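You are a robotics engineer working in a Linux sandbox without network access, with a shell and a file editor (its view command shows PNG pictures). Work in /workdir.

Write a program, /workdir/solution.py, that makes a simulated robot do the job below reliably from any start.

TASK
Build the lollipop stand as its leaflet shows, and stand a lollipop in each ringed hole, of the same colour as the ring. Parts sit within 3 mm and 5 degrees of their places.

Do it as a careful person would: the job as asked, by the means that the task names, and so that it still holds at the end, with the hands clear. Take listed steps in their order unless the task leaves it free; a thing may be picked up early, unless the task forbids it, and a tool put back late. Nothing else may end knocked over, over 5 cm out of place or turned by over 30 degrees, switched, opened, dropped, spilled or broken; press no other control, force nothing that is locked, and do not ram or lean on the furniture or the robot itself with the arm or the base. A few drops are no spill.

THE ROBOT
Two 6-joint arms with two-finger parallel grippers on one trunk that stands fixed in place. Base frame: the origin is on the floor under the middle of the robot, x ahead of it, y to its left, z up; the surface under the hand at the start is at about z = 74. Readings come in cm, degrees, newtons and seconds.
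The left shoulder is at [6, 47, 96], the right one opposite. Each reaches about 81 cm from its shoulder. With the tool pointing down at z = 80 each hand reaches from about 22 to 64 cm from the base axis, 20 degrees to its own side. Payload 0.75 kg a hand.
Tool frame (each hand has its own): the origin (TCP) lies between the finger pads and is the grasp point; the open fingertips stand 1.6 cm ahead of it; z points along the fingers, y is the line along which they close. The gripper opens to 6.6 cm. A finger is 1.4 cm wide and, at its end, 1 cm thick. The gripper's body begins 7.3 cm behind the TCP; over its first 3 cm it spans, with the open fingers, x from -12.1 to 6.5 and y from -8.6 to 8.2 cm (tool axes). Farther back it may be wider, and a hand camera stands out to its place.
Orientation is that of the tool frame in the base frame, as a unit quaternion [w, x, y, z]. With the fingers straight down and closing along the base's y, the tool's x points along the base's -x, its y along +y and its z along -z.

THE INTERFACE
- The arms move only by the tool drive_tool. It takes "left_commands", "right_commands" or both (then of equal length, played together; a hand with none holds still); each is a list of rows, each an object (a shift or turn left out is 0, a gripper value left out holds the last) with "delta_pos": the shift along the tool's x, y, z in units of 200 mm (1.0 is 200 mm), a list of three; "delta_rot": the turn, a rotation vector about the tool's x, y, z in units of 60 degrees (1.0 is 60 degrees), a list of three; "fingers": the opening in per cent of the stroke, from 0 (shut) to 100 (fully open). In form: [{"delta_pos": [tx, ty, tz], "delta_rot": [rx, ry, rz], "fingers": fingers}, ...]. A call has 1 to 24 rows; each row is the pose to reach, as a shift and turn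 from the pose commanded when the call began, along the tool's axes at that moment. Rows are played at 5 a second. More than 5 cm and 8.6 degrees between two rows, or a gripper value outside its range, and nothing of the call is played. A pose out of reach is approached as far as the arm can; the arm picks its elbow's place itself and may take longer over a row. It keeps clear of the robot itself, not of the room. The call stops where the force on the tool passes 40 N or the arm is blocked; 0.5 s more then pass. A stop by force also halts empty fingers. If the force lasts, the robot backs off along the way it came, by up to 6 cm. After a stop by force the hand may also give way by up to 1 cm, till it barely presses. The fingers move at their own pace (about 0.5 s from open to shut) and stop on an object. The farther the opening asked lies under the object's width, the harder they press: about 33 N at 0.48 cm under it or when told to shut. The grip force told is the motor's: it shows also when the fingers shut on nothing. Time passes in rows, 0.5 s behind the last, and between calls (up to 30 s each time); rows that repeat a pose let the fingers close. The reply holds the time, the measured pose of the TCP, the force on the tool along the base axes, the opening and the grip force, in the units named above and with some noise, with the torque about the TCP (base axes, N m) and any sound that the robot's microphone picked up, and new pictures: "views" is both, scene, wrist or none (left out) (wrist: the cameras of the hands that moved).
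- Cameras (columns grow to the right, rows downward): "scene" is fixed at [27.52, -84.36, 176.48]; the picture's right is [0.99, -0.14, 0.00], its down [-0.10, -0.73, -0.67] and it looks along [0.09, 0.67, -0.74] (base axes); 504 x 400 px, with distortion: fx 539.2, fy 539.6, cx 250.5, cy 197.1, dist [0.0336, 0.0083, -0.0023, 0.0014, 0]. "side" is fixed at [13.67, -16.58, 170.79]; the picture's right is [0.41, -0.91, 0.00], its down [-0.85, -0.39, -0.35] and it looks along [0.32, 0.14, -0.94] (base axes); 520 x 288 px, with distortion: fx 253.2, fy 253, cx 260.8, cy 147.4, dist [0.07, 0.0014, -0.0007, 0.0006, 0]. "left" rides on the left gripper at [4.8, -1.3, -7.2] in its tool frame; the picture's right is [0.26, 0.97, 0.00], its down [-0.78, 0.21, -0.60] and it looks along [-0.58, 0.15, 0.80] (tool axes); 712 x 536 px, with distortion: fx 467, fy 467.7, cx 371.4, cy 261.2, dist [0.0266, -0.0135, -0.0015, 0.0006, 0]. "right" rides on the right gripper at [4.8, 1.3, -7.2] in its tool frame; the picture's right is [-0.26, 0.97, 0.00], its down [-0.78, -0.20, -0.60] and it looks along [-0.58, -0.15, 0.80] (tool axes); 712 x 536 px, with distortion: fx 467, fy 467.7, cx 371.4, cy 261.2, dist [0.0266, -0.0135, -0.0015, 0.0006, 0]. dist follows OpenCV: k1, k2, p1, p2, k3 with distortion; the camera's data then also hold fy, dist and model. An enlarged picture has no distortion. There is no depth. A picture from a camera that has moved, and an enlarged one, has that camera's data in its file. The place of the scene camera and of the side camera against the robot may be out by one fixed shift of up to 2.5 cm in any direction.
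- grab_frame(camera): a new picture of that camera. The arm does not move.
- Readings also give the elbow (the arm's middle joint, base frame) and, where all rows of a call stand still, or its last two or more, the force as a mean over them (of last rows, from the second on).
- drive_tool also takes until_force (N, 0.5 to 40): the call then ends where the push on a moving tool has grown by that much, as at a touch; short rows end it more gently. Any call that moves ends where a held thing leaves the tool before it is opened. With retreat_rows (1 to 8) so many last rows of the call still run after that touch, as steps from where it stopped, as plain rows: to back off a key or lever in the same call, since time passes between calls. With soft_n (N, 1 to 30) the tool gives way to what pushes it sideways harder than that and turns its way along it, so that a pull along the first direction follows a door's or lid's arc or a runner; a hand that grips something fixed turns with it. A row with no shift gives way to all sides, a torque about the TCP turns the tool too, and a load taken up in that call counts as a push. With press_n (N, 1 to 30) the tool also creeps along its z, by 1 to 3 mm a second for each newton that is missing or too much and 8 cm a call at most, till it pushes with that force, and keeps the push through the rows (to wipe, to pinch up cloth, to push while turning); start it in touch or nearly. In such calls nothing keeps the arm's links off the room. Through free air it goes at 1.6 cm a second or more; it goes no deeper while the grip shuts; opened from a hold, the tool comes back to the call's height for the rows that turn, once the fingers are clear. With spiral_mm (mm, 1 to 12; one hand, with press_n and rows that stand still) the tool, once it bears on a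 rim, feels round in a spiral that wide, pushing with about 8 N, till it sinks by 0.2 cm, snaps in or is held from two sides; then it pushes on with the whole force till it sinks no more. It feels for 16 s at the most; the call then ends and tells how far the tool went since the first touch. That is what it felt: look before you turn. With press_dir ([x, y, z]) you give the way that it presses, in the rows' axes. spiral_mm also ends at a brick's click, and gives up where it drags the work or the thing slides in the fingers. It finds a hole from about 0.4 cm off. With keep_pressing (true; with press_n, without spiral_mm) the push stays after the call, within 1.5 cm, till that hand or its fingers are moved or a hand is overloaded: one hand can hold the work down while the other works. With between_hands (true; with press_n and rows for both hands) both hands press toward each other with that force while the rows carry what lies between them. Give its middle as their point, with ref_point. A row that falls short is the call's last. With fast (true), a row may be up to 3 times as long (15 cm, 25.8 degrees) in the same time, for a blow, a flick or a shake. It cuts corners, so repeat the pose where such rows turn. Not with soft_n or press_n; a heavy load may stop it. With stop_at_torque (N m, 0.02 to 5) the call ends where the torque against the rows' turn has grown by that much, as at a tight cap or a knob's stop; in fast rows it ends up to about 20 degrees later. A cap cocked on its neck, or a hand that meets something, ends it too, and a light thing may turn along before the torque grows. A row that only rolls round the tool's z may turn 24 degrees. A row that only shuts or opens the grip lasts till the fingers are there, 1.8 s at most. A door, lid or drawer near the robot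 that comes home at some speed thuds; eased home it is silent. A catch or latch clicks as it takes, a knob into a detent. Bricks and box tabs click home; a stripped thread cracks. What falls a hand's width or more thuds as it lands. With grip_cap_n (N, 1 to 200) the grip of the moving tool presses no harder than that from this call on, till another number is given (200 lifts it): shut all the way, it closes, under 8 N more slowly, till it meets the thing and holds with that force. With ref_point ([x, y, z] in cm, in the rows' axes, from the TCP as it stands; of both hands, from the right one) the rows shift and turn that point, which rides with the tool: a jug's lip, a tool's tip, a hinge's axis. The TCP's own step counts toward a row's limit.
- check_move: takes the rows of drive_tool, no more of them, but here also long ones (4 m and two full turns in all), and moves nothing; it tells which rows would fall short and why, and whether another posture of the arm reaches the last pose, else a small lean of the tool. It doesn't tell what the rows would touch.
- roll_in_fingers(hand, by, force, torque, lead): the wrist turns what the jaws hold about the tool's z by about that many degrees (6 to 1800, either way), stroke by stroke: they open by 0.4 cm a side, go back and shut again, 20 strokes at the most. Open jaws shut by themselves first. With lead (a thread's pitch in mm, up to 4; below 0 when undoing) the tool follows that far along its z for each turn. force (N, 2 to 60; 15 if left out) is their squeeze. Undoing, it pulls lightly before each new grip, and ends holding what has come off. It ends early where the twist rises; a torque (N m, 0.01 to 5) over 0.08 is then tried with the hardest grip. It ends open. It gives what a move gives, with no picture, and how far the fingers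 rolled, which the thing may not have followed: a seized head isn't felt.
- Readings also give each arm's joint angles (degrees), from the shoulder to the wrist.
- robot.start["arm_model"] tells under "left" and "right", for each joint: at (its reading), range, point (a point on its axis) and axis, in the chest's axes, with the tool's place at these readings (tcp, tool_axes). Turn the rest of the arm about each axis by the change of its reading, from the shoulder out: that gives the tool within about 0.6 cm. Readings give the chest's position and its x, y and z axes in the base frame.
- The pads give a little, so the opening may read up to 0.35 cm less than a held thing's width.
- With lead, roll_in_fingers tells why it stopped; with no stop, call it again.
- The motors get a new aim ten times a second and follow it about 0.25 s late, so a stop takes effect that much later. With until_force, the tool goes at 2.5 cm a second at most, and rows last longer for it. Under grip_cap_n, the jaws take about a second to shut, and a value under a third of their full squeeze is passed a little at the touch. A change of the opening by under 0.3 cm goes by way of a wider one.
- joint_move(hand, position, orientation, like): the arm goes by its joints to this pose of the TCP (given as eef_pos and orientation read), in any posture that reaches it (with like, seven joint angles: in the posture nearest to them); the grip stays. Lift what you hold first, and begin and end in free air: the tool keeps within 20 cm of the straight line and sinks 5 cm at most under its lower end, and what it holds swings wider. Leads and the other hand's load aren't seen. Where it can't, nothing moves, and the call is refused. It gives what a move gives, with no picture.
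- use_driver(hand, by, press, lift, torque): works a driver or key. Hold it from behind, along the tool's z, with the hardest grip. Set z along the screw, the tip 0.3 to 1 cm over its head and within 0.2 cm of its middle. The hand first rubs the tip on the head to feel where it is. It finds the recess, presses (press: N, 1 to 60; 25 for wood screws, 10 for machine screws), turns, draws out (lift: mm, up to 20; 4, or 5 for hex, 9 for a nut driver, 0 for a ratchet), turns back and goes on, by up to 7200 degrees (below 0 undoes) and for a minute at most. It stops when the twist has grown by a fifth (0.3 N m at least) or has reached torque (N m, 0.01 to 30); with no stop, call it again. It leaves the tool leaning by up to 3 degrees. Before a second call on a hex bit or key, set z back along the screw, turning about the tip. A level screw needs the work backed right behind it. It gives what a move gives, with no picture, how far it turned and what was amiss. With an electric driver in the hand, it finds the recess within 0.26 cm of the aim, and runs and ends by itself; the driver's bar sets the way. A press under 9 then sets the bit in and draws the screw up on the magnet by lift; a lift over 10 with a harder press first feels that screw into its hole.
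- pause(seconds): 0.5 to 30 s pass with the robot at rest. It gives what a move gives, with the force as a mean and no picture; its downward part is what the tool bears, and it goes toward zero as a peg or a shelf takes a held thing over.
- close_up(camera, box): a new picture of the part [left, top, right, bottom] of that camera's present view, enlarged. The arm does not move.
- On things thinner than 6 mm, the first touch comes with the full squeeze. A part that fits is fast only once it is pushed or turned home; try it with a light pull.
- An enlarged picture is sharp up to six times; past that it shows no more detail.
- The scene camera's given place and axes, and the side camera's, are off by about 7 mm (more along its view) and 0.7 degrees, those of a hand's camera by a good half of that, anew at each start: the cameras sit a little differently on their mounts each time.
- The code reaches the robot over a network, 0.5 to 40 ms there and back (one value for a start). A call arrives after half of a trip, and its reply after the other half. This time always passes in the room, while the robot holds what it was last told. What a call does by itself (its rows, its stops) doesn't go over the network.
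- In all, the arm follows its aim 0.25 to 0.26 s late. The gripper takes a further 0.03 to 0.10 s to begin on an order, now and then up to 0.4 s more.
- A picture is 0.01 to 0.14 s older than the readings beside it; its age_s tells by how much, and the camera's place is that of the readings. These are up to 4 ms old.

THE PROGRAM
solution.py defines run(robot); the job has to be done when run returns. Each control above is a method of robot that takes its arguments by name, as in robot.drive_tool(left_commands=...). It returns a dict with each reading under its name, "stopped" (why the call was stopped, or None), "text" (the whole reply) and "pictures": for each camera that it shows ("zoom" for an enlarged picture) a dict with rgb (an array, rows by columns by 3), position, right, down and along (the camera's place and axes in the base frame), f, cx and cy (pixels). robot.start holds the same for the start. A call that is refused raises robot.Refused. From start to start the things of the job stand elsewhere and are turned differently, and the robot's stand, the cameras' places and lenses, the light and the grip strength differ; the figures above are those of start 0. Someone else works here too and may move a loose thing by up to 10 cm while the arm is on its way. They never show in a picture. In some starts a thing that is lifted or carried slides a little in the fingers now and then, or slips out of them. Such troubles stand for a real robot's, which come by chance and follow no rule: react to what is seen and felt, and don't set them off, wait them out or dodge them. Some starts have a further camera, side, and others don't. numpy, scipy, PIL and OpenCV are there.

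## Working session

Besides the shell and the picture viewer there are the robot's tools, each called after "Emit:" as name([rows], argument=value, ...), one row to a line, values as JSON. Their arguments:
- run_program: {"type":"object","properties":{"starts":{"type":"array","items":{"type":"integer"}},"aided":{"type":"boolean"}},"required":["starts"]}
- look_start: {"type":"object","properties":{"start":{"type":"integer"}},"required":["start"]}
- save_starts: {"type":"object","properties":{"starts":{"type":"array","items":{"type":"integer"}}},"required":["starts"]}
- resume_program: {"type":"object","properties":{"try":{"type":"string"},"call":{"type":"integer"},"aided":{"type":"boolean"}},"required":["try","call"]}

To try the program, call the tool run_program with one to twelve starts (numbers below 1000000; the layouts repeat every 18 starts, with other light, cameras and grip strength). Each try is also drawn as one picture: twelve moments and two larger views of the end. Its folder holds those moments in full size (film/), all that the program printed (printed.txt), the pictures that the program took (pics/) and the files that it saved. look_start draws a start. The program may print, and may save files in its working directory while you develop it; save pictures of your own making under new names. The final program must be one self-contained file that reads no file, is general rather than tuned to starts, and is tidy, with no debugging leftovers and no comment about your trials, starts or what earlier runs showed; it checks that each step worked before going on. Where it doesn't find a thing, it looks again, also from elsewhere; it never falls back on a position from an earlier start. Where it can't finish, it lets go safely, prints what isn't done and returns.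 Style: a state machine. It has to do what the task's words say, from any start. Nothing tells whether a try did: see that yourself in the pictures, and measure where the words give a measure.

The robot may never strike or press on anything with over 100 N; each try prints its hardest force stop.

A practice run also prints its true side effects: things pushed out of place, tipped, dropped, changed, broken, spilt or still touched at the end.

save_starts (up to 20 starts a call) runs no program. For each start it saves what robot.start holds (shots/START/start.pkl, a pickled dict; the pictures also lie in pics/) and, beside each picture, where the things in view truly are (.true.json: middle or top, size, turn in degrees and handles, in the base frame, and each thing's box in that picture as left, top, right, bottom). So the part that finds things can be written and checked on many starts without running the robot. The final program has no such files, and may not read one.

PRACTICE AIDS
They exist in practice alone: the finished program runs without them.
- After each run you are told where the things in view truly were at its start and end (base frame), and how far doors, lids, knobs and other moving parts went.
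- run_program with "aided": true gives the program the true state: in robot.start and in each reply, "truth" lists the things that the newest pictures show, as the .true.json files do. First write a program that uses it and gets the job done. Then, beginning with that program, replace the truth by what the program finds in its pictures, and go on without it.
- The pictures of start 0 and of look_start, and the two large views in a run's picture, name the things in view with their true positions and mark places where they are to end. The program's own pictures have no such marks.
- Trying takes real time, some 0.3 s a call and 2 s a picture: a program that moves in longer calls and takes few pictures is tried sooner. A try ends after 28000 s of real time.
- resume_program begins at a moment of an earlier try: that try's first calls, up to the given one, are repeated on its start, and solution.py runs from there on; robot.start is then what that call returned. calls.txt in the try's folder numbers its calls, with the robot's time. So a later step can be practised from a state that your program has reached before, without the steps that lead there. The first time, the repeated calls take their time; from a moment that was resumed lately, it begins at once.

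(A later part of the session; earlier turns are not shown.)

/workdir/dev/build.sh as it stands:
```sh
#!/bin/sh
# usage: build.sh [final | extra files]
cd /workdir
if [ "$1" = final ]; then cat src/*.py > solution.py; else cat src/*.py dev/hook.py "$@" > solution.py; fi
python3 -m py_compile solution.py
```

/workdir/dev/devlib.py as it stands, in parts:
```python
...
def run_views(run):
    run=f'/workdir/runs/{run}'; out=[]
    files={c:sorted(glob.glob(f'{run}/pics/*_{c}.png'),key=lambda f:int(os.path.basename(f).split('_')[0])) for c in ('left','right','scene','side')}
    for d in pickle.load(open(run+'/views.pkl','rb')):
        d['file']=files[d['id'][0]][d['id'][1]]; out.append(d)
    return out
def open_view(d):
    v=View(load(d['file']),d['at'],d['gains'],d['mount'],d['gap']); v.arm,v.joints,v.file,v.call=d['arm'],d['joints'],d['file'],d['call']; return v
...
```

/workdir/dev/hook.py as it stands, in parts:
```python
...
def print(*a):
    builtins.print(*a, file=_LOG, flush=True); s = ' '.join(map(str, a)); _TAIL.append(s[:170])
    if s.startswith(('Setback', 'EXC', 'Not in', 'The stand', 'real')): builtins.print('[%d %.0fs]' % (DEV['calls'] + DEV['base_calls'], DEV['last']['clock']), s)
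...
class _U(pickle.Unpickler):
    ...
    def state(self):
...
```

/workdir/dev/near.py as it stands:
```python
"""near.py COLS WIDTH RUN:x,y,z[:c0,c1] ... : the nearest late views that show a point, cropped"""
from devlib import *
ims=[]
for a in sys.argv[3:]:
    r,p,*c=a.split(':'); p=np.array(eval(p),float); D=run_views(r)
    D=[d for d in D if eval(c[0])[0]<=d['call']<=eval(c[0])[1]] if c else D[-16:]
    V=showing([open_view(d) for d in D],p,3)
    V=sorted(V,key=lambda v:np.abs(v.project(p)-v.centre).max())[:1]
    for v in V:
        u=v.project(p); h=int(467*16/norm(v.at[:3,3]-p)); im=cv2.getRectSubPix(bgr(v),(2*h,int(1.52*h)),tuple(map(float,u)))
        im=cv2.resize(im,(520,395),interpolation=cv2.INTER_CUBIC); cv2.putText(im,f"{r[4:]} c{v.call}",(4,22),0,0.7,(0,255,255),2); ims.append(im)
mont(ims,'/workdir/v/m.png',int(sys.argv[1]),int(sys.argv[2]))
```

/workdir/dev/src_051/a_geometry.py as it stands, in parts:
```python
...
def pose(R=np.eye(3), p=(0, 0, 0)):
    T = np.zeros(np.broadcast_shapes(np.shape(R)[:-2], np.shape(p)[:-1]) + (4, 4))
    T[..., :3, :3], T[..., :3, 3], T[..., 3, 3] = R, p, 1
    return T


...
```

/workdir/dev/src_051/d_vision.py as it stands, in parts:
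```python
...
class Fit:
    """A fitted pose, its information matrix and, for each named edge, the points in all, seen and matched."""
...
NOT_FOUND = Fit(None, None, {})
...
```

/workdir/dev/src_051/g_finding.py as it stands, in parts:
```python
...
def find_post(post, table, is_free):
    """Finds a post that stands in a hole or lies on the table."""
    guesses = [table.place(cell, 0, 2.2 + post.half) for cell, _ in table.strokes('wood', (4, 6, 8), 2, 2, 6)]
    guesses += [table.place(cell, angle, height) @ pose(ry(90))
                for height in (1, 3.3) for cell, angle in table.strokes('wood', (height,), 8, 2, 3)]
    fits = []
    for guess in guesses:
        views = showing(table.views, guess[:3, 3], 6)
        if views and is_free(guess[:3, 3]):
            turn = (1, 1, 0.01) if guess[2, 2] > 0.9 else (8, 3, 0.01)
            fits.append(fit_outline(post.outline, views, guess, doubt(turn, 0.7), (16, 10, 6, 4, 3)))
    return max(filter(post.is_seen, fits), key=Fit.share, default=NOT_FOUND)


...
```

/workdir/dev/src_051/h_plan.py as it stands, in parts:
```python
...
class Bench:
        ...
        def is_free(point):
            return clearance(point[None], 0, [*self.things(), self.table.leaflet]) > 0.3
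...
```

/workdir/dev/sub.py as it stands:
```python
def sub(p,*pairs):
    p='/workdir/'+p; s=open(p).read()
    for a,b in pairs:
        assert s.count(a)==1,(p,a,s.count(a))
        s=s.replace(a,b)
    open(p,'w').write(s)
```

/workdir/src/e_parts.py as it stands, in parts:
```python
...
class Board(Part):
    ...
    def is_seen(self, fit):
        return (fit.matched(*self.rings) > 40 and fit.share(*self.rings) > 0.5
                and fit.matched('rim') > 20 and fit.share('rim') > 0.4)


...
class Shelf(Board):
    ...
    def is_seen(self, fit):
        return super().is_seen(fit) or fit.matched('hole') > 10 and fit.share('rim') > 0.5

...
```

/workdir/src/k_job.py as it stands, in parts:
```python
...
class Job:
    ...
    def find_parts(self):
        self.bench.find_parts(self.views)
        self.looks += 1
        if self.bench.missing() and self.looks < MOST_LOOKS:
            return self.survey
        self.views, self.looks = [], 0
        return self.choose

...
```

```bash
cd /workdir; cat src/e_parts.py
```

```text
# ---------------------------------------------------------------- the parts

TABLE = 74.0
RING_RADIUS = 1.35
FULL_GAP = 6.6
PAD = 0.65  # how far the middle of the finger pads lies ahead of the tool's origin
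SPINS = pose(rz(np.arange(0, 360, 10)))


def rod_edges(name, cue, eye, radius, low, high, count, ends):
    """The silhouette of a rod along z: its two sides and the named ends."""
    axes = rz(heading(eye))
    spread = math.degrees(math.acos(min(radius / max(norm(eye[:2]), 1e-6), 1)))
    edges, count = [], math.ceil(count * min(1.3 * norm(unit(eye)[:2]), 1))
    for side in (-1, 1):
        outward = axes @ rz(side * spread)[:, 0]
        edges.append(line_edge(name, cue, radius * outward + low * UP, radius * outward + high * UP, outward, count))
    for z, sense in ((low, -1), (high, 1)):
        if z in ends:
            span = (spread, 360 - spread) if (eye[2] - z) * sense > 0 else (-spread, spread)
            edges.append(arc_edge(ends[z], cue, z * UP, radius, round(4 + 12 * radius), axes, span))
            edges[-1].outward = edges[-1].outward + sense * UP
    return edges


def passes_rod(eye, points, radius, low, high):
    """Whether the lines of sight to the points go through a rod along z."""
    rays = points - eye
    limits = np.sort((np.array([low, high]) - eye[2]) / (rays[:, 2:] + 1e-9), 1)
    nearest = -rays[:, :2] @ eye[:2] / (np.sum(rays[:, :2] ** 2, 1) + 1e-9)
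    return norm(eye[:2] + rays[:, :2] * np.clip(nearest, *limits.T)[:, None]) < radius


def pitch(direction):
    """How far a direction in the tool frame is turned from the fingers toward the side that the camera looks at."""
    return np.degrees(np.arctan2(-direction[..., 0], direction[..., 2]))


@dataclass
class Hold:
    """A way to hold a part."""
    points: list  # where the pads may take it
    width: float
    opening: float
    cost: float = 0.0
    skew: float = 3.5  # how far the closing line may be from square
    depth: float = PAD  # how far ahead of the tool's origin the point lies
    banks: tuple = (0,)  # how the closing line may slope
    for_seat: bool = True
    across: tuple = (1, 0, 0)  # the closing line on a part with flat faces
    dip: float = 0.0  # how far the fingers then go on, to bear on what lies before them

    @property
    def release(self):
        return self.width + 1.1

    def is_filled(self, gap):
        return max(self.width - 0.6, 0.08) < gap < self.width + 0.4


class Part:
    """A thing on the table: where it is, how it looks, the room that it takes and how it is held.

    `turns` leave it the same, and `resting` is how it lies on a level. It goes into its seat by `depth`,
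    of which it may slide the last `drop` by itself. With `telling` outline points in view, it should be seen.
    """
    blocks, holds, turns, depth, drop, resting, telling = (), (), np.eye(4)[None], 0.0, 0.0, None, 100
    pushes = ((1, 0), (2, 1.5), (5, 2))  # downward and wiggling forces with which it is coaxed home
    ends, nudging = (), Hold([], 0.0, 0.0)  # where it may be nudged, and with what opening

    def __init__(self, name):
        self.name, self.pose = name, None

    def skew(self, closing, hold):
        """How far a closing line, given in the part's frame, is from square to its faces."""
        return 90 - np.abs(90 - angle_between(closing, hold.across))

    def grips(self, at, hold):
        """Its poses in the tool frame for all the ways to take it by a hold. Flat faces are taken squarely."""
        at = at if isinstance(self, Rod) else levelled(at)
        level_axis = at[:3, np.argmin(np.abs(at[2, :2]))]
        azimuth, lean, bank = grid(heading(level_axis) + np.arange(0, 360, 10), np.arange(-72, 73, 4), hold.banks)
        R = np.swapaxes(tool_axes(azimuth, lean, 180) @ rx(bank), 1, 2) @ at[:3, :3]
        R = R[self.skew(R[:, 1], hold) < hold.skew]
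        return np.concatenate([pose(R, hold.depth * UP - R @ point) for point in np.array(hold.points)])

    def eased(self):
        """The pose into which the fingers are to push it as they shut, so that it comes away freely."""
        return self.pose

    def settled(self, helds, hold):
        """Its poses in the tool frame once the fingers have shut on it."""
        return shift(z=-0.6 * hold.dip) @ helds

    def nudges(self):
        """The ways to push it aside as it lies: the fingertips' starts, heading and sweep, and where it gets to."""
        for end, slant, sweep in itertools.product(self.ends, (0, 25, -25), (3.5, 5.5, 8)):
            end, inward = apply(self.pose, end), -self.pose[:3, :3] @ end
            if abs(unit(inward)[2]) < 0.3:
                way, travel = rz(heading(inward) + slant)[:, 0], sweep - 0.7
                turn = rz(-slant * travel / (2 * norm(inward)))
                goal = pose(turn, end + travel * way - turn @ end) @ self.pose
                yield (end - 1.8 * way - UP)[None], heading(way), sweep, goal

    def refit(self, views, guess, covariance, hinge):
        """Fits the part near a guess; it may have swung about the z axis of a hinge."""
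        swings = range(-18, 19, 6)
        fits = [fit_outline(self.outline, views, guess, covariance, (16, 10, 6, 4, 3), start=start)
                for start in hinge @ pose(rz(swings)) @ inv(hinge) @ guess]
        return fits[np.argmax([fit.matched() - 0.15 * abs(swing) for fit, swing in zip(fits, swings)])]

    def is_located(self, fit):
        """Whether a fit tells its pose well enough to take it."""
        return self.is_seen(fit)

    def is_standing(self):
        return self.pose is not None and self.pose[2, 2] > 0.9

    def solids(self, at=None):
        return [block(self.pose if at is None else at, *sizes) for sizes in self.blocks]

    def spheres(self):
        """Spheres (x, y, z, radius) that stand for the part while it is carried."""
        rows = []
        for *spans, radius in self.blocks:
            size = max(radius, 0.7)
            inset = size - radius
            steps = [np.linspace(a + inset, b - inset, math.ceil((b - a) / 2.5) + 1) if b - a > 2 * inset
                     else [(a + b) / 2] for a, b in spans]
            rows += [(*point, size) for point in itertools.product(*steps)]
        return np.array(rows)


class Board(Part):
    """A drilled board; its frame lies in the middle of the top, x toward the back, y to the left."""
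    size, rings, holes = (), {}, ()

    def __init__(self, name):
        super().__init__(name)
        x, y = self.size[0] / 2, self.size[1] / 2
        self.blocks = (((-x, x), (-y, y), (-self.size[2], 0), 0.0),)
        self.edges = [arc_edge(colour, colour, np.r_[xy, 0], RING_RADIUS, 36) for colour, xy in self.rings.items()]
        self.edges += self.rim(0)

    def rim(self, z):
        x, y, edges = self.size[0] / 2, self.size[1] / 2, []
        for s in (-1, 1):
            edges.append(line_edge('rim', 'light', (s * x, -y, z), (s * x, y, z), (s, 0, 0), 40))
            edges.append(line_edge('rim', 'light', (-x, s * y, z), (x, s * y, z), (0, s, 0), round(4 * x)))
        return edges

    def outline(self, eye):
        return self.edges

    def landmarks(self):
        return apply(self.pose, np.vstack([edge.points[::12] for edge in self.edges]))

    def is_seen(self, fit):
        return (fit.matched(*self.rings) > 40 and fit.share(*self.rings) > 0.5
                and fit.matched('rim') > 20 and fit.share('rim') > 0.4)


class Base(Board):
    size = (12.0, 22.0, 2.6)
    rings = {'orange': (-3.7, -7.5), 'green': (-3.7, -2.5), 'yellow': (-3.7, 2.5), 'red': (-3.7, 7.5)}
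    holes = ((3.5, 8.6), (3.5, -8.6))


class Shelf(Board):
    size = (4.8, 20.4, 1.8)
    rings = {'pink': (-0.8, -5.0), 'blue': (-0.8, 0.0), 'purple': (-0.8, 5.0)}
    holes = ((0.0, 8.6), (0.0, -8.6))
    slot = (1.5, 0.0)
    depth, resting, ends = 1.5, shift(z=1.8), ((0, 10.2, -0.9), (0, -10.2, -0.9))
    holds = [Hold([(0, y, -0.55) for y in (0, -2.5, 2.5, -5, 5)], 4.8, opening, cost)
             for opening, cost in ((6.4, 0), (5.5, 1.5))]
    holds += [Hold([(0, y, -0.9) for y in ys], 4.8, 5.8, cost, depth=1.1, for_seat=False)
              for ys, cost in (((0, -3, 3, -6, 6), 2), ((-7.5, 7.5, -9, 9), 4))]

    def outline(self, eye):
        z = -self.size[2]
        if eye[2] > z / 2:
            return self.edges
        return self.rim(z) + [arc_edge('hole', 'light', np.r_[xy, z], -0.55, 16) for xy in self.holes]

    def is_seen(self, fit):
        return super().is_seen(fit) or fit.matched('hole') > 10 and fit.share('rim') > 0.5

    def refit(self, views, guess, covariance, hinge):
        """Its underside does not tell one end from the other, so it may prove to be the other way round."""
        fit, turned = (Part.refit(self, views, at, covariance, hinge) for at in (guess, guess @ pose(rz(180))))
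        return turned if turned.matched(*self.rings) > fit.matched(*self.rings) + 20 else fit

    def grip_cost(self, held):
        return (norm(held[:, :3, 3] - PAD * UP) / 3.5) ** 2 + (pitch(-held[:, :3, 2]) / 50) ** 2


class Rod(Part):
    """A part that is round about its z axis."""
    turns, telling = SPINS, 50

    def skew(self, closing, hold):
        return np.abs(90 - angle_between(closing, UP))


class Post(Rod):
    """A rod with a pin at each end; its frame lies in its middle, z along it."""
    radius, half, pin_radius, pin = 1.0, 3.5, 0.5, 1.5
    blocks = (((0, 0), (0, 0), (-2.8, 2.8), 1.05), ((0, 0), (0, 0), (-4.6, 4.6), 0.5))
    depth, resting, turns = 1.5, pose(ry(90), UP), np.concatenate([SPINS, SPINS @ pose(rx(180))])
    ends = ((0, 0, 5), (0, 0, -5))
    holds = [Hold([(0, 0, 2.0), (0, 0, -2.0)], 2.0, opening, cost) for opening, cost in ((3.7, 0), (2.7, 1.5))]
    holds += [Hold([(0, 0, z) for z in (0, 2.5, -2.5)], 2.0, 3.0, 2.5, depth=1.15, banks=(0, -12, 12), for_seat=False),
              Hold([(0, 0, 4.4), (0, 0, -4.4)], 1.0, 1.9, 4, depth=1.2, banks=(0, -12, 12, -24, 24), for_seat=False)]

    def grip_cost(self, held):
        return ((pitch(held[:, :3, 3] - PAD * UP) - 20) / 70) ** 2

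    def outline(self, eye):
        end = self.half + self.pin - 0.05
        body = rod_edges('body', 'wood', eye, self.radius, -self.half, self.half, 24,
                         {-self.half: 'shoulder', self.half: 'shoulder'})
        pins = rod_edges('pin', 'wood', eye, self.pin_radius, self.half, end, 6, {end: 'pin'})
        pins += rod_edges('pin', 'wood', eye, self.pin_radius, -end, -self.half, 6, {-end: 'pin'})
        return ([edge.without(passes_rod(eye, edge.points, self.pin_radius + 0.1, -end, end)) for edge in body]
                + [edge.without(passes_rod(eye, edge.points, self.radius + 0.1, -self.half, self.half))
                   for edge in pins])

    def is_seen(self, fit):
        return fit.matched() > 20 and fit.share() > 0.45


class Sign(Part):
    """A printed panel with a tab below; its frame lies in the middle of the panel's lower edge, x toward the back."""
    half_width, height, half_tab, tab, half_thickness = 7.0, 10.6, 3.0, 1.7, 0.15
    blocks = (((0, 0), (-6.9, 6.9), (0.1, 10.5), 0.15), ((0, 0), (-2.9, 2.9), (-1.6, 0), 0.15))
    depth, drop, pushes = 1.45, 0.2, ((0, 0), (1, 1), (3, 1.5))
    holds = [Hold([(0, y, 8.6) for y in (0, -2.5, 2.5, -5, 5)], 0.3, 4.5),
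             Hold([(0, 0, -1.1)], 6.0, FULL_GAP, depth=2.2, for_seat=False, across=(0, 1, 0), dip=1.2)]
    straddle, nudging = Hold([(0, y, 10.0) for y in (0, -2.5, 2.5)], 0.3, 5.0), Hold([], 0.0, 0.0, dip=1.6)
    pivot = shift(z=depth / 2 - tab)  # about which it rocks in a slot

    def eased(self):
        """Lifted as it leans, its tab would jam in the slot."""
        return levelled(self.pose @ self.pivot) @ inv(self.pivot) if self.is_standing() else self.pose

    def nudges(self):
        """The shut fingertips bear on it where it lies on the table, and drag it."""
        starts = apply(self.pose, np.stack(grid([0], (-4.5, 0, 4.5), (2, 8.5)), -1))
        starts = starts[starts[:, 2] < TABLE + 1.3]
        for azimuth, sweep in itertools.product(range(0, 360, 30), (6, 13)) if len(starts) else ():
            yield starts, azimuth, sweep, pose(p=sweep * rz(azimuth)[:, 0]) @ self.pose

    def grip_cost(self, held):
        return ((pitch(-held[:, :3, 2]) - 20) / 70) ** 2 + (apply(inv(held), [PAD * UP])[:, 0, 1] / 4) ** 2

    def outline(self, eye):
        w, h, t, d = self.half_width, self.height, self.half_tab, -self.tab
        lines = [('top', (-w, h), (w, h), (0, 1), 40), ('tab', (-t, d), (t, d), (0, -1), 18)]
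        for s in (-1, 1):
            lines += [('side', (s * w, 0), (s * w, h), (s, 0), 30), ('foot', (s * t, 0), (s * w, 0), (0, -1), 12),
                      ('tab', (s * t, d), (s * t, 0), (s, 0), 5)]
        edges = []
        for name, a, b, outward, count in lines:
            facing = (eye[1:] - a) @ outward > 0
            x = self.half_thickness * np.sign(eye[0]) * (-1 if facing else 1)
            edges.append(line_edge(name, 'print', (x, *a), (x, *b), (x, *outward), count))
        return edges

    def is_seen(self, fit):
        return fit.matched() > 40 and fit.share('top', 'side', 'foot') > 0.4


class Lollipop(Rod):
    """Its frame lies in the middle of the head, z pointing away from the stick."""
    radius, stick_radius, neck, length = 1.36, 0.19, 2.6, 7.5
    blocks = (((0, 0), (0, 0), (0, 0), 1.35), ((0, 0), (0, 0), (-7.3, -2), 0.25))
    depth, drop, resting, pushes = 1.45, 0.3, pose(ry(-81.2), 1.35 * UP), ((0, 0), (0, 1))
    holds = [Hold([(0, 0, 0)], 2.64, 4.3, 0, 42), Hold([(0, 0, 0)], 2.64, 3.3, 1.5, 42),
             Hold([(0, 0, 0)], 2.64, 3.3, 2.5, 50, 0.9, (0, -12, 12), False),
             Hold([(0, 0, z) for z in (-3.3, -4.4, -5.5)], 0.38, 1.4, 2.5, 4, 1.1, (0, -8, 8, -16, 16), False),
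             Hold([(0, 0, z) for z in (-3.8, -5.2)], 0.38, 2.6, 4, 46, 1.1, (0, -10, 10), False)]
    nudging = Hold([], 2.64, 3.0)

    def __init__(self, colour):
        super().__init__(colour + ' lollipop')
        self.colour = colour

    def grip_cost(self, held):
        """The hand's own camera has to see the tip, between the fingers and past the head."""
        angle, skew = pitch(-held[:, :3, 2]), np.abs(held[:, 1, 2])
        return np.where((angle > 58) & (angle < 100) & (skew < 0.2), ((angle - 74) / 16) ** 2 + (skew / 0.15) ** 2, np.inf)

    def settled(self, helds, hold):
        """Pads that shut on the stick turn it square."""
        if hold.width > 1:
            return helds
        along = unit(helds[..., :3, 2] * [1, 0, 1])
        across = np.broadcast_to((0, 1, 0), along.shape)
        point = inv(helds)[..., 2, :] @ (0, 0, hold.depth, 1)
        R = np.stack([np.cross(across, along), across, along], -1)
        return pose(R, hold.depth * UP - along * point[..., None])

    def rolled(self, way):
        """Its pose after its head is pushed along the table; the tip trails."""
        stick = -self.length * self.pose[:3, 2]
        return pose(rz(heading(stick - way) - heading(stick)) @ self.pose[:3, :3], self.pose[:3, 3] + way)

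    def nudges(self):
        """The open fingertips straddle the head and roll it."""
        for azimuth, sweep in itertools.product(range(0, 360, 15), (1.5, 2.3, 3.5)):
            yield self.pose[None, :3, 3], azimuth, sweep, self.rolled((sweep - 0.5) * rz(azimuth)[:, 0])

    def sink(self, solids):
        """Lets the stick of a lying lollipop come down until it meets the table or one of the solids."""
        head, stick = self.pose[:3, 3], -self.pose[:3, 2]
        for angle in np.arange(angle_between(stick, -UP), 45, -0.5):
            lower = pose(rz(heading(stick)) @ ry(-angle), head)
            points = apply(lower, np.outer(np.linspace(-2, -self.length, 20), UP))
            if points[-1, 2] < TABLE + self.stick_radius or clearance(points, 0, solids) <= 0:
                break
            self.pose = lower

    def head_outline(self, eye):
        share = min(self.radius ** 2 / (eye @ eye), 0.9)
        return [arc_edge('head', self.colour, eye * share, self.radius * math.sqrt(1 - share), 48,
                         turn_onto(UP, unit(eye)))]

    def outline(self, eye):
        head = self.head_outline(eye)[0]
        stick = rod_edges('stick', 'plain', eye, self.stick_radius, -self.length, -self.neck - 0.2, 20,
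                          {-self.length: 'tip'})
        return [head.without(head.points[:, 2] < -0.8 * self.radius),
                *(edge.without(self.is_covered(eye, edge.points)) for edge in stick)]

    def is_covered(self, eye, points):
        """Whether the head or the wrapper's neck lies on the lines of sight to the points."""
        behind_head = norm(np.cross(unit(points - eye), eye)) < self.radius + 0.05
        return behind_head | passes_rod(eye, points, 0.5, -self.neck, -1)

    def stick_evidence(self, views, head, directions, margin):
        """How well the pictures show a coloured neck, and a stick, that go from the head in each direction."""
        steps = np.r_[1.8, 2.2, np.linspace(3.0, 7.0, 9), [self.length] * 3]
        beyond = np.r_[np.zeros(12), margin, 2 * margin]
        weights = np.array([[1, 1] + [0] * 12, [0, 0] + [1] * 9 + [2, -2, -1]]).T
        total, count = np.array([0.5, 0]), np.array([1, 3])
        for view in views:
            eye = view.at[:3, 3]
            points = head + directions[:, None] * steps[:, None]
            across = unit(np.cross(directions, head - eye))[:, None]
            points += np.cross(unit(points - eye), across) * beyond[:, None]
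            (middle, seen), *sides = (view.colours_at(points + k * margin * across) for k in (0, -1, 1))
            evidence = np.clip(np.minimum(*(stands_out(middle, side, 'plain') for side, _ in sides)), 0, 1)
            evidence[:, :2] = likeness(*hue_saturation(middle[:, :2]), self.colour)
            seen &= norm(np.cross(unit(points - eye), head - eye)) > self.radius + 0.1
            total = total + (evidence * seen) @ weights
            count = count + seen @ np.maximum(weights, 0)
        return (total / count).T

    def refit(self, views, guess, covariance, hinge):
        """Fits the head, then the stick. On the table the stick keeps its slope, which one view does not tell."""
        asides = np.stack(grid((0, -1.3, 1.3), (0, -1.3, 1.3), [0]), -1) @ views[0].at[:3, :3].T
        fits = (fit_outline(self.head_outline, views, guess, covariance, (28, 16, 9, 5, 3), start=start)
                for start in pose(p=asides) @ guess)
        fit = max(fits, key=Fit.matched)
        if self.is_standing():
            return fit
        head, stick, play = fit.pose[:3, 3], -guess[:3, 2], 8 if self.pose is None else 0
        across = unit(np.cross(hinge[:3, 2], stick))
        swing, sway = grid(np.arange(-36, 36.1, 0.75), np.arange(-play, play + 0.1, 0.5))
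        directions = (rz(swing) @ ry(sway))[..., 0] @ np.array([stick, across, np.cross(stick, across)])
        scores = self.stick_evidence(views, head, directions, 0.33)[1] - (swing / 120) ** 2 - (sway / 25) ** 2
        guess = pose(turn_onto(stick, directions[np.argmax(scores)]) @ guess[:3, :3], head)
        covariance = doubt((0.1 + play / 4, 0.1 + play / 4, 2), 0.04, pose(guess[:3, :3].T @ hinge[:3, :3]))
        whole = fit_outline(self.outline, views, guess, covariance, (5, 4, 3))
        return whole if self.is_located(whole) else fit

    def is_seen(self, fit, least_share=0.45):
        return fit.matched('head') > 12 and max(fit.share('head'), fit.share('stick')) > least_share

    def is_located(self, fit):
        return self.is_seen(fit) and (self.is_standing() or fit.matched('stick') >= 12)
```

```bash
cd /workdir/dev; PYTHONPATH=. python3 - <<'E'
from sub import sub
sub('src/g_finding.py',("    return max(filter(post.is_seen, fits), key=Fit.share, default=NOT_FOUND)","    fits = [fit for fit in fits if post.is_seen(fit) and is_free(fit.pose[:3, 3])]\n    return max(fits, key=Fit.share, default=NOT_FOUND)"))
E
cat > t78.py <<'E'
from t60 import *
for a in sys.argv[1:]:
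    run,c0,c1=a.split(':'); c0,c1=int(c0),int(c1)
    j=state(run,c1,'find_parts'); b=j.bench; V=[open_view(d) for d in run_views(run) if c0<d['call']<=c1]
    b.find_parts(V); print(a, '; '.join('%s %s'%(p.name.split()[0],'MISSING' if p.pose is None else p.pose[:3,3].round(1)) for p in b.parts))
E
python3 t78.py 052_start2:73:91; cd ..; awk '/let the shelf/ {on=1} on' runs/052_start14/log.txt | grep -v "^     fit" | cut -c1-420 | head -70
```

```text
052_start2:73:91 base [47.3 -8.2 76.7]; shelf [ 34.8 -15.2  75.8]; sign [ 58.1 -33.3  76.5]; post [ 55.5 -15.1  75.2]; post [ 49.4 -29.2  79.7]; pink [35.2  0.  75.3]; blue [43.9 24.8 75.3]; purple [31.5 18.1 75.3]; orange [31.1  9.1 75.3]; green [55.4 25.5 75.4]; yellow [36.5 24.8 75.3]; red [66.3 21.3 75.3]; brown [43.5 10.1 81.7]
Setback: let the shelf fall in row 4 at [48. -8. 92.].
[171 434s] recover 
[173 437s] survey 
     home? post [0.03 0.   0.07] 0.5009153333487694
     home? post [ 0.02 -0.04  0.11] 0.8537078595409303
[190 475s] find_parts 
    shelf [34.7 -5.9 73.9]; sign [ 47.7 -33.5  76.4]; pink [55.1 25.2 75.4]; blue MISSING; purple [32.4 22.5 75.3]; orange [ 34.2 -26.2  75.3]; green [31.1 12.7 75.3]; yellow [40.3 24.1 75.4]; red [63.  29.7 75.4]; brown [43.6  9.5 81.8]
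[190 475s] survey 
[202 516s] find_parts 
    shelf [34.7 -5.9 73.9]; sign [ 47.7 -33.5  76.4]; pink [55.1 25.1 75.4]; blue MISSING; purple [32.4 22.5 75.4]; orange [ 34.2 -26.2  75.3]; green [31.1 12.7 75.3]; yellow [40.3 24.1 75.4]; red [62.9 29.6 75.4]; brown [43.6  9.5 81.8]
[202 516s] survey 
[213 550s] find_parts 
    shelf [34.7 -5.9 73.9]; sign [ 47.7 -33.5  76.4]; pink [55.1 25.1 75.4]; blue MISSING; purple [32.4 22.5 75.4]; orange [ 34.2 -26.2  75.3]; green [31.1 12.7 75.4]; yellow [40.4 24.1 75.4]; red [62.9 29.6 75.4]; brown [43.6  9.5 81.8]
[213 550s] choose 
[213 550s] approach ('shelf', 'left', 3.2, array([42.,  0.]), 'h2')
[215 572s] grasp 
     miss [ 0.18 -0.07  0.03] F [-1.0, 3.5, 1.4]
     gap 4.75
[218 577s] carry 
[220 585s] hand_over 
[229 604s] carry 
[230 607s] line_up 
     hover off [-0.11  0.01  2.09 -0.06  0.01  2.17] turn [-0.3  0.4  0.2] F [-0.5, -0.8, 0.1] dq [ 0.32  0.59  0.6   0.32 -0.49 -0.4 ] gap 4.74
[236 628s] insert 
     entry off [ 0.01 -0.04  1.06 -0.05 -0.04  1.04] turn [ 0.   0.3 -0.2] F [0.7, -0.5, 0.5] dq [ 0.41  0.63  0.39  0.14 -0.23 -0.47] gap 4.74
     half off [-0.01 -0.07  0.45 -0.07 -0.07  0.44] turn [ 0.   0.3 -0.2] F [0.0, -0.6, -0.1] dq [ 0.41  0.71  0.23  0.15 -0.16 -0.48] gap 4.74
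     push 1 off [-0.11 -0.06  0.07 -0.09 -0.06  0.06] turn [0.  0.2 0.1] F [-2.6, -1.8, 1.6] dq [ 0.38  1.    0.28  0.1  -0.24 -0.24] gap 4.74
     home? shelf [-0.08 -0.04  0.04 -0.02 -0.04  0.05] 0.14654504913569857
[241 633s] release 
[244 640s] check 
     home? shelf [-0.06 -0.04  0.06 -0.05 -0.04  0.06] 0.06763405344746613
[245 640s] choose 
[245 640s] finish 
real 689 s, cpu 94 s
```

```bash
cd /workdir; awk '/let the shelf/ {on=1} on' runs/052_start7/log.txt | cut -c1-300 | head -60; cd dev; rm -f ../v/m.png; python3 near.py 3 520 052_start7:37.8,-0.8,76:143,160 052_start7:37.8,-0.8,76:161,165 052_start7:37.8,-0.8,76:197,200
```

```text
Setback: let the shelf fall in row 24 at [ 45.  -0. 102.].
[142 364s] recover 
[143 365s] survey 
     home? post [0.05 0.   0.04] 1.121641069331137
     home? post [0.   0.03 0.08] 0.9674291868144644
[160 403s] find_parts 
    shelf [37.4 -0.4 76.3]; sign [ 56.8 -23.5  76.4]; pink [31.   8.8 75.4]; blue [30.7 31.9 75.3]; purple [64.5 33.  75.4]; orange [57.8 31.8 75.4]; green [30.1  2.9 75.4]; yellow [46.  34.7 75.4]; red [31.  25.3 75.4]; brown [43.1 20.  81.9]
[160 403s] choose 
[160 403s] approach ('shelf', 'right', 7.3, array([42.,  0.]), 'h3')
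     fit36 shelf turn [ 0.1 -0.1  0. ] move [ 0.18 -0.09 -0.01] blue 7/36 pink 8/36 rim 24/57
     fit37 shelf turn [ 0.  -0.   0.1] move [ 0.16 -0.28 -0.02] blue 0/36 purple 0/36 rim 25/57
     fit38 shelf turn [ 0.2 -0.2 -1.9] move [ 0.39 -0.11 -0.06] blue 9/28 pink 11/36 rim 21/53
     fit39 shelf turn [-0.   0.   0.1] move [ 0.11 -0.08 -0.02] blue 0/24 purple 0/36 rim 29/53
     fit40 shelf turn [-0.3 -0.1  0.2] move [ 0.38 -0.02  0.11] blue 3/20 pink 3/36 rim 33/40
     fit41 shelf turn [0.2 0.1 0.1] move [ 0.38 -0.14  0.04] blue 0/17 purple 0/30 rim 32/40
Setback: the shelf is not where it was.
[165 430s] recover 
[167 433s] survey 
     home? post [ 0.04  0.03 -0.1 ] 0.4036829540526552
     home? post [ 0.01  0.07 -0.  ] 0.5127496920641829
[184 469s] find_parts 
    shelf MISSING; sign [ 56.8 -23.5  76.3]; pink [31.   8.8 75.4]; blue [30.7 31.9 75.4]; purple [64.5 33.1 75.4]; orange [57.8 31.9 75.4]; green [30.1  2.9 75.3]; yellow [46.  34.7 75.4]; red [31.  25.3 75.3]; brown [43.  20.3 81.7]
[184 469s] survey 
[196 506s] find_parts 
    shelf [37.8 -0.4 74.7]; sign [ 56.8 -23.5  76.3]; pink [31.   8.8 75.4]; blue [30.7 31.9 75.4]; purple [64.5 33.1 75.4]; orange [57.8 31.9 75.4]; green [30.1  2.9 75.3]; yellow [46.  34.7 75.4]; red [31.  25.3 75.4]; brown [43.  20.1 81.9]
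[196 506s] choose 
[196 506s] approach ('shelf', 'left', 6.6, array([37.37, -7.73]), 'nudge8.0')
     fit42 shelf turn [ 0.6 -0.6 -0.1] move [ 0.05  0.08 -0.07] hole 0/32 rim 42/70
     fit43 shelf turn [-0.6  0.6 -0.1] move [ 0.05  0.08 -0.07] hole 0/32 rim 42/70
     fit44 shelf turn [ 0.5 -1.  -0.1] move [ 0.14  0.09 -0.22] hole 0/16 rim 54/60
     fit45 shelf turn [-0.5  0.9 -0.1] move [ 0.14  0.11 -0.22] hole 1/16 rim 54/60
     fit46 shelf turn [ 0.1 -0.2  0.1] move [ 0.39  0.06 -0.03] hole 0/16 rim 36/62
     fit47 shelf turn [-0.   0.2  0.2] move [0.43 0.01 0.03] hole 0/16 rim 33/62
Setback: the shelf is not where it was.
[200 540s] recover 
[202 543s] survey 
     home? post [ 0.01  0.01 -0.02] 0.3321238070154726
     home? post [0.   0.05 0.05] 0.5994444491052642
[221 586s] find_parts 
    shelf MISSING; sign [ 56.8 -23.5  76.5]; pink [31.   8.7 75.4]; blue [30.7 31.9 75.3]; purple [64.5 33.1 75.4]; orange [57.8 31.9 75.4]; green [30.   2.9 75.3]; yellow [46.  34.7 75.4]; red [31.  25.3 75.4]; brown [43.1 20.  81.9]
[221 586s] survey 
[231 630s] find_parts 
    shelf MISSING; sign [ 56.8 -23.5  76.5]; pink [31.   8.7 75.4]; blue [30.7 31.9 75.4]; purple [64.5 33.1 75.4]; orange [57.8 31.9 75.4]; green [30.   2.9 75.3]; yellow [46.  34.7 75.4]; red [31.  25.3 75.4]; brown [43.  20.  81.9]
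[231 630s] survey 
[243 668s] find_parts 
    shelf [50.8  2.6 74.3]; sign [ 56.8 -23.5  76.5]; pink [31.   8.7 75.4]; blue [30.7 31.9 75.4]; purple [64.5 33.1 75.4]; orange [57.8 31.9 75.4]; green [30.   2.9 75.3]; yellow [46.  34.7 75.4]; red [30.9 25.3 75.4]; brown [43.  20.1 81.8]
[243 668s] choose 
Setback: no part that is next in turn can be reached.
[243 668s] recover 
[243 668s] survey 
     home? post [ 0.04  0.01 -0.04] 0.40691516176322823
     home? post [0.01 0.06 0.02] 0.44822259824871946
[262 728s] find_parts 
    shelf MISSING; sign [ 56.8 -23.5  76.5]; pink [31.   8.7 75.4]; blue [30.7 31.9 75.4]; purple [64.6 33.1 75.4]; orange [57.8 31.9 75.4]; green [30.1  2.9 75.4]; yellow [46.  34.7 75.4]; red [31.  25.3 75.4]; brown [43.  20.1 81.9]
[262 728s] survey 
[272 767s] find_parts 
    shelf MISSING; sign [ 56.8 -23.5  76.5]; pink [31.   8.7 75.4]; blue [30.7 31.9 75.4]; purple [64.6 33.1 75.4]; orange [57.8 31.9 75.4]; green [30.1  2.9 75.4]; yellow [46.  34.7 75.3]; red [31.  25.3 75.4]; brown [43.1 20.1 81.9]
[272 767s] survey 
[282 801s] find_parts 
    shelf MISSING; sign [ 56.8 -23.5  76.4]; pink [31.   8.7 75.4]; blue [30.7 31.9 75.4]; purple [64.6 33.1 75.4]; orange [57.8 31.9 75.4]; green [30.   2.9 75.4]; yellow [46.  34.7 75.4]; red [31.  25.3 75.4]; brown [43.  20.1 82. ]
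```

View /workdir/v/m.png

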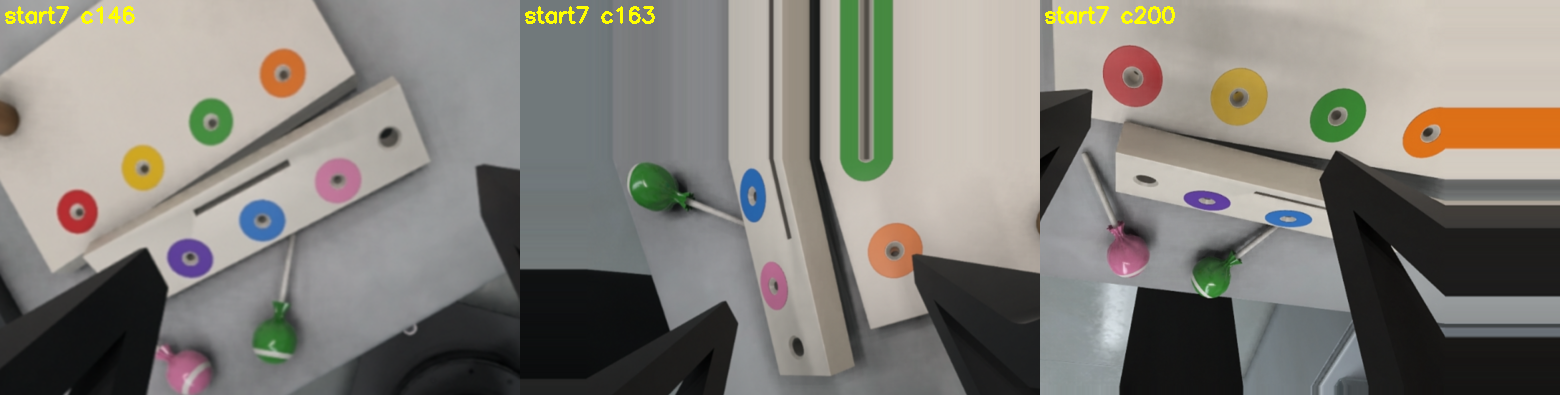

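```bash
cd /workdir; dev/build.sh dev/stop2.py; cat dev/stop2.py; cat dev/brief.sh
```

```text
def _stop(job, name):
    DEV['rec'] = DEV.get('rec', 0) + (name == 'recover')
    return DEV['rec'] >= 9
DEV['stop'] = _stop
#!/bin/sh
# brief.sh RUN... : one line for each move
for r in "$@"; do echo "== $r"; awk '/^\[/ && /approach/ {gsub(/ lollipop|array|np.float64/,""); printf "\n%s", $0; next} /Setback|EXC|lean|swept/ {printf " | %s", $0; next} /^\[/ && /line_up|survey|regain|inspect/ {printf " %s", $3}' runs/$r/log.txt | tr -s ' ' | cut -c1-230; echo; done
```

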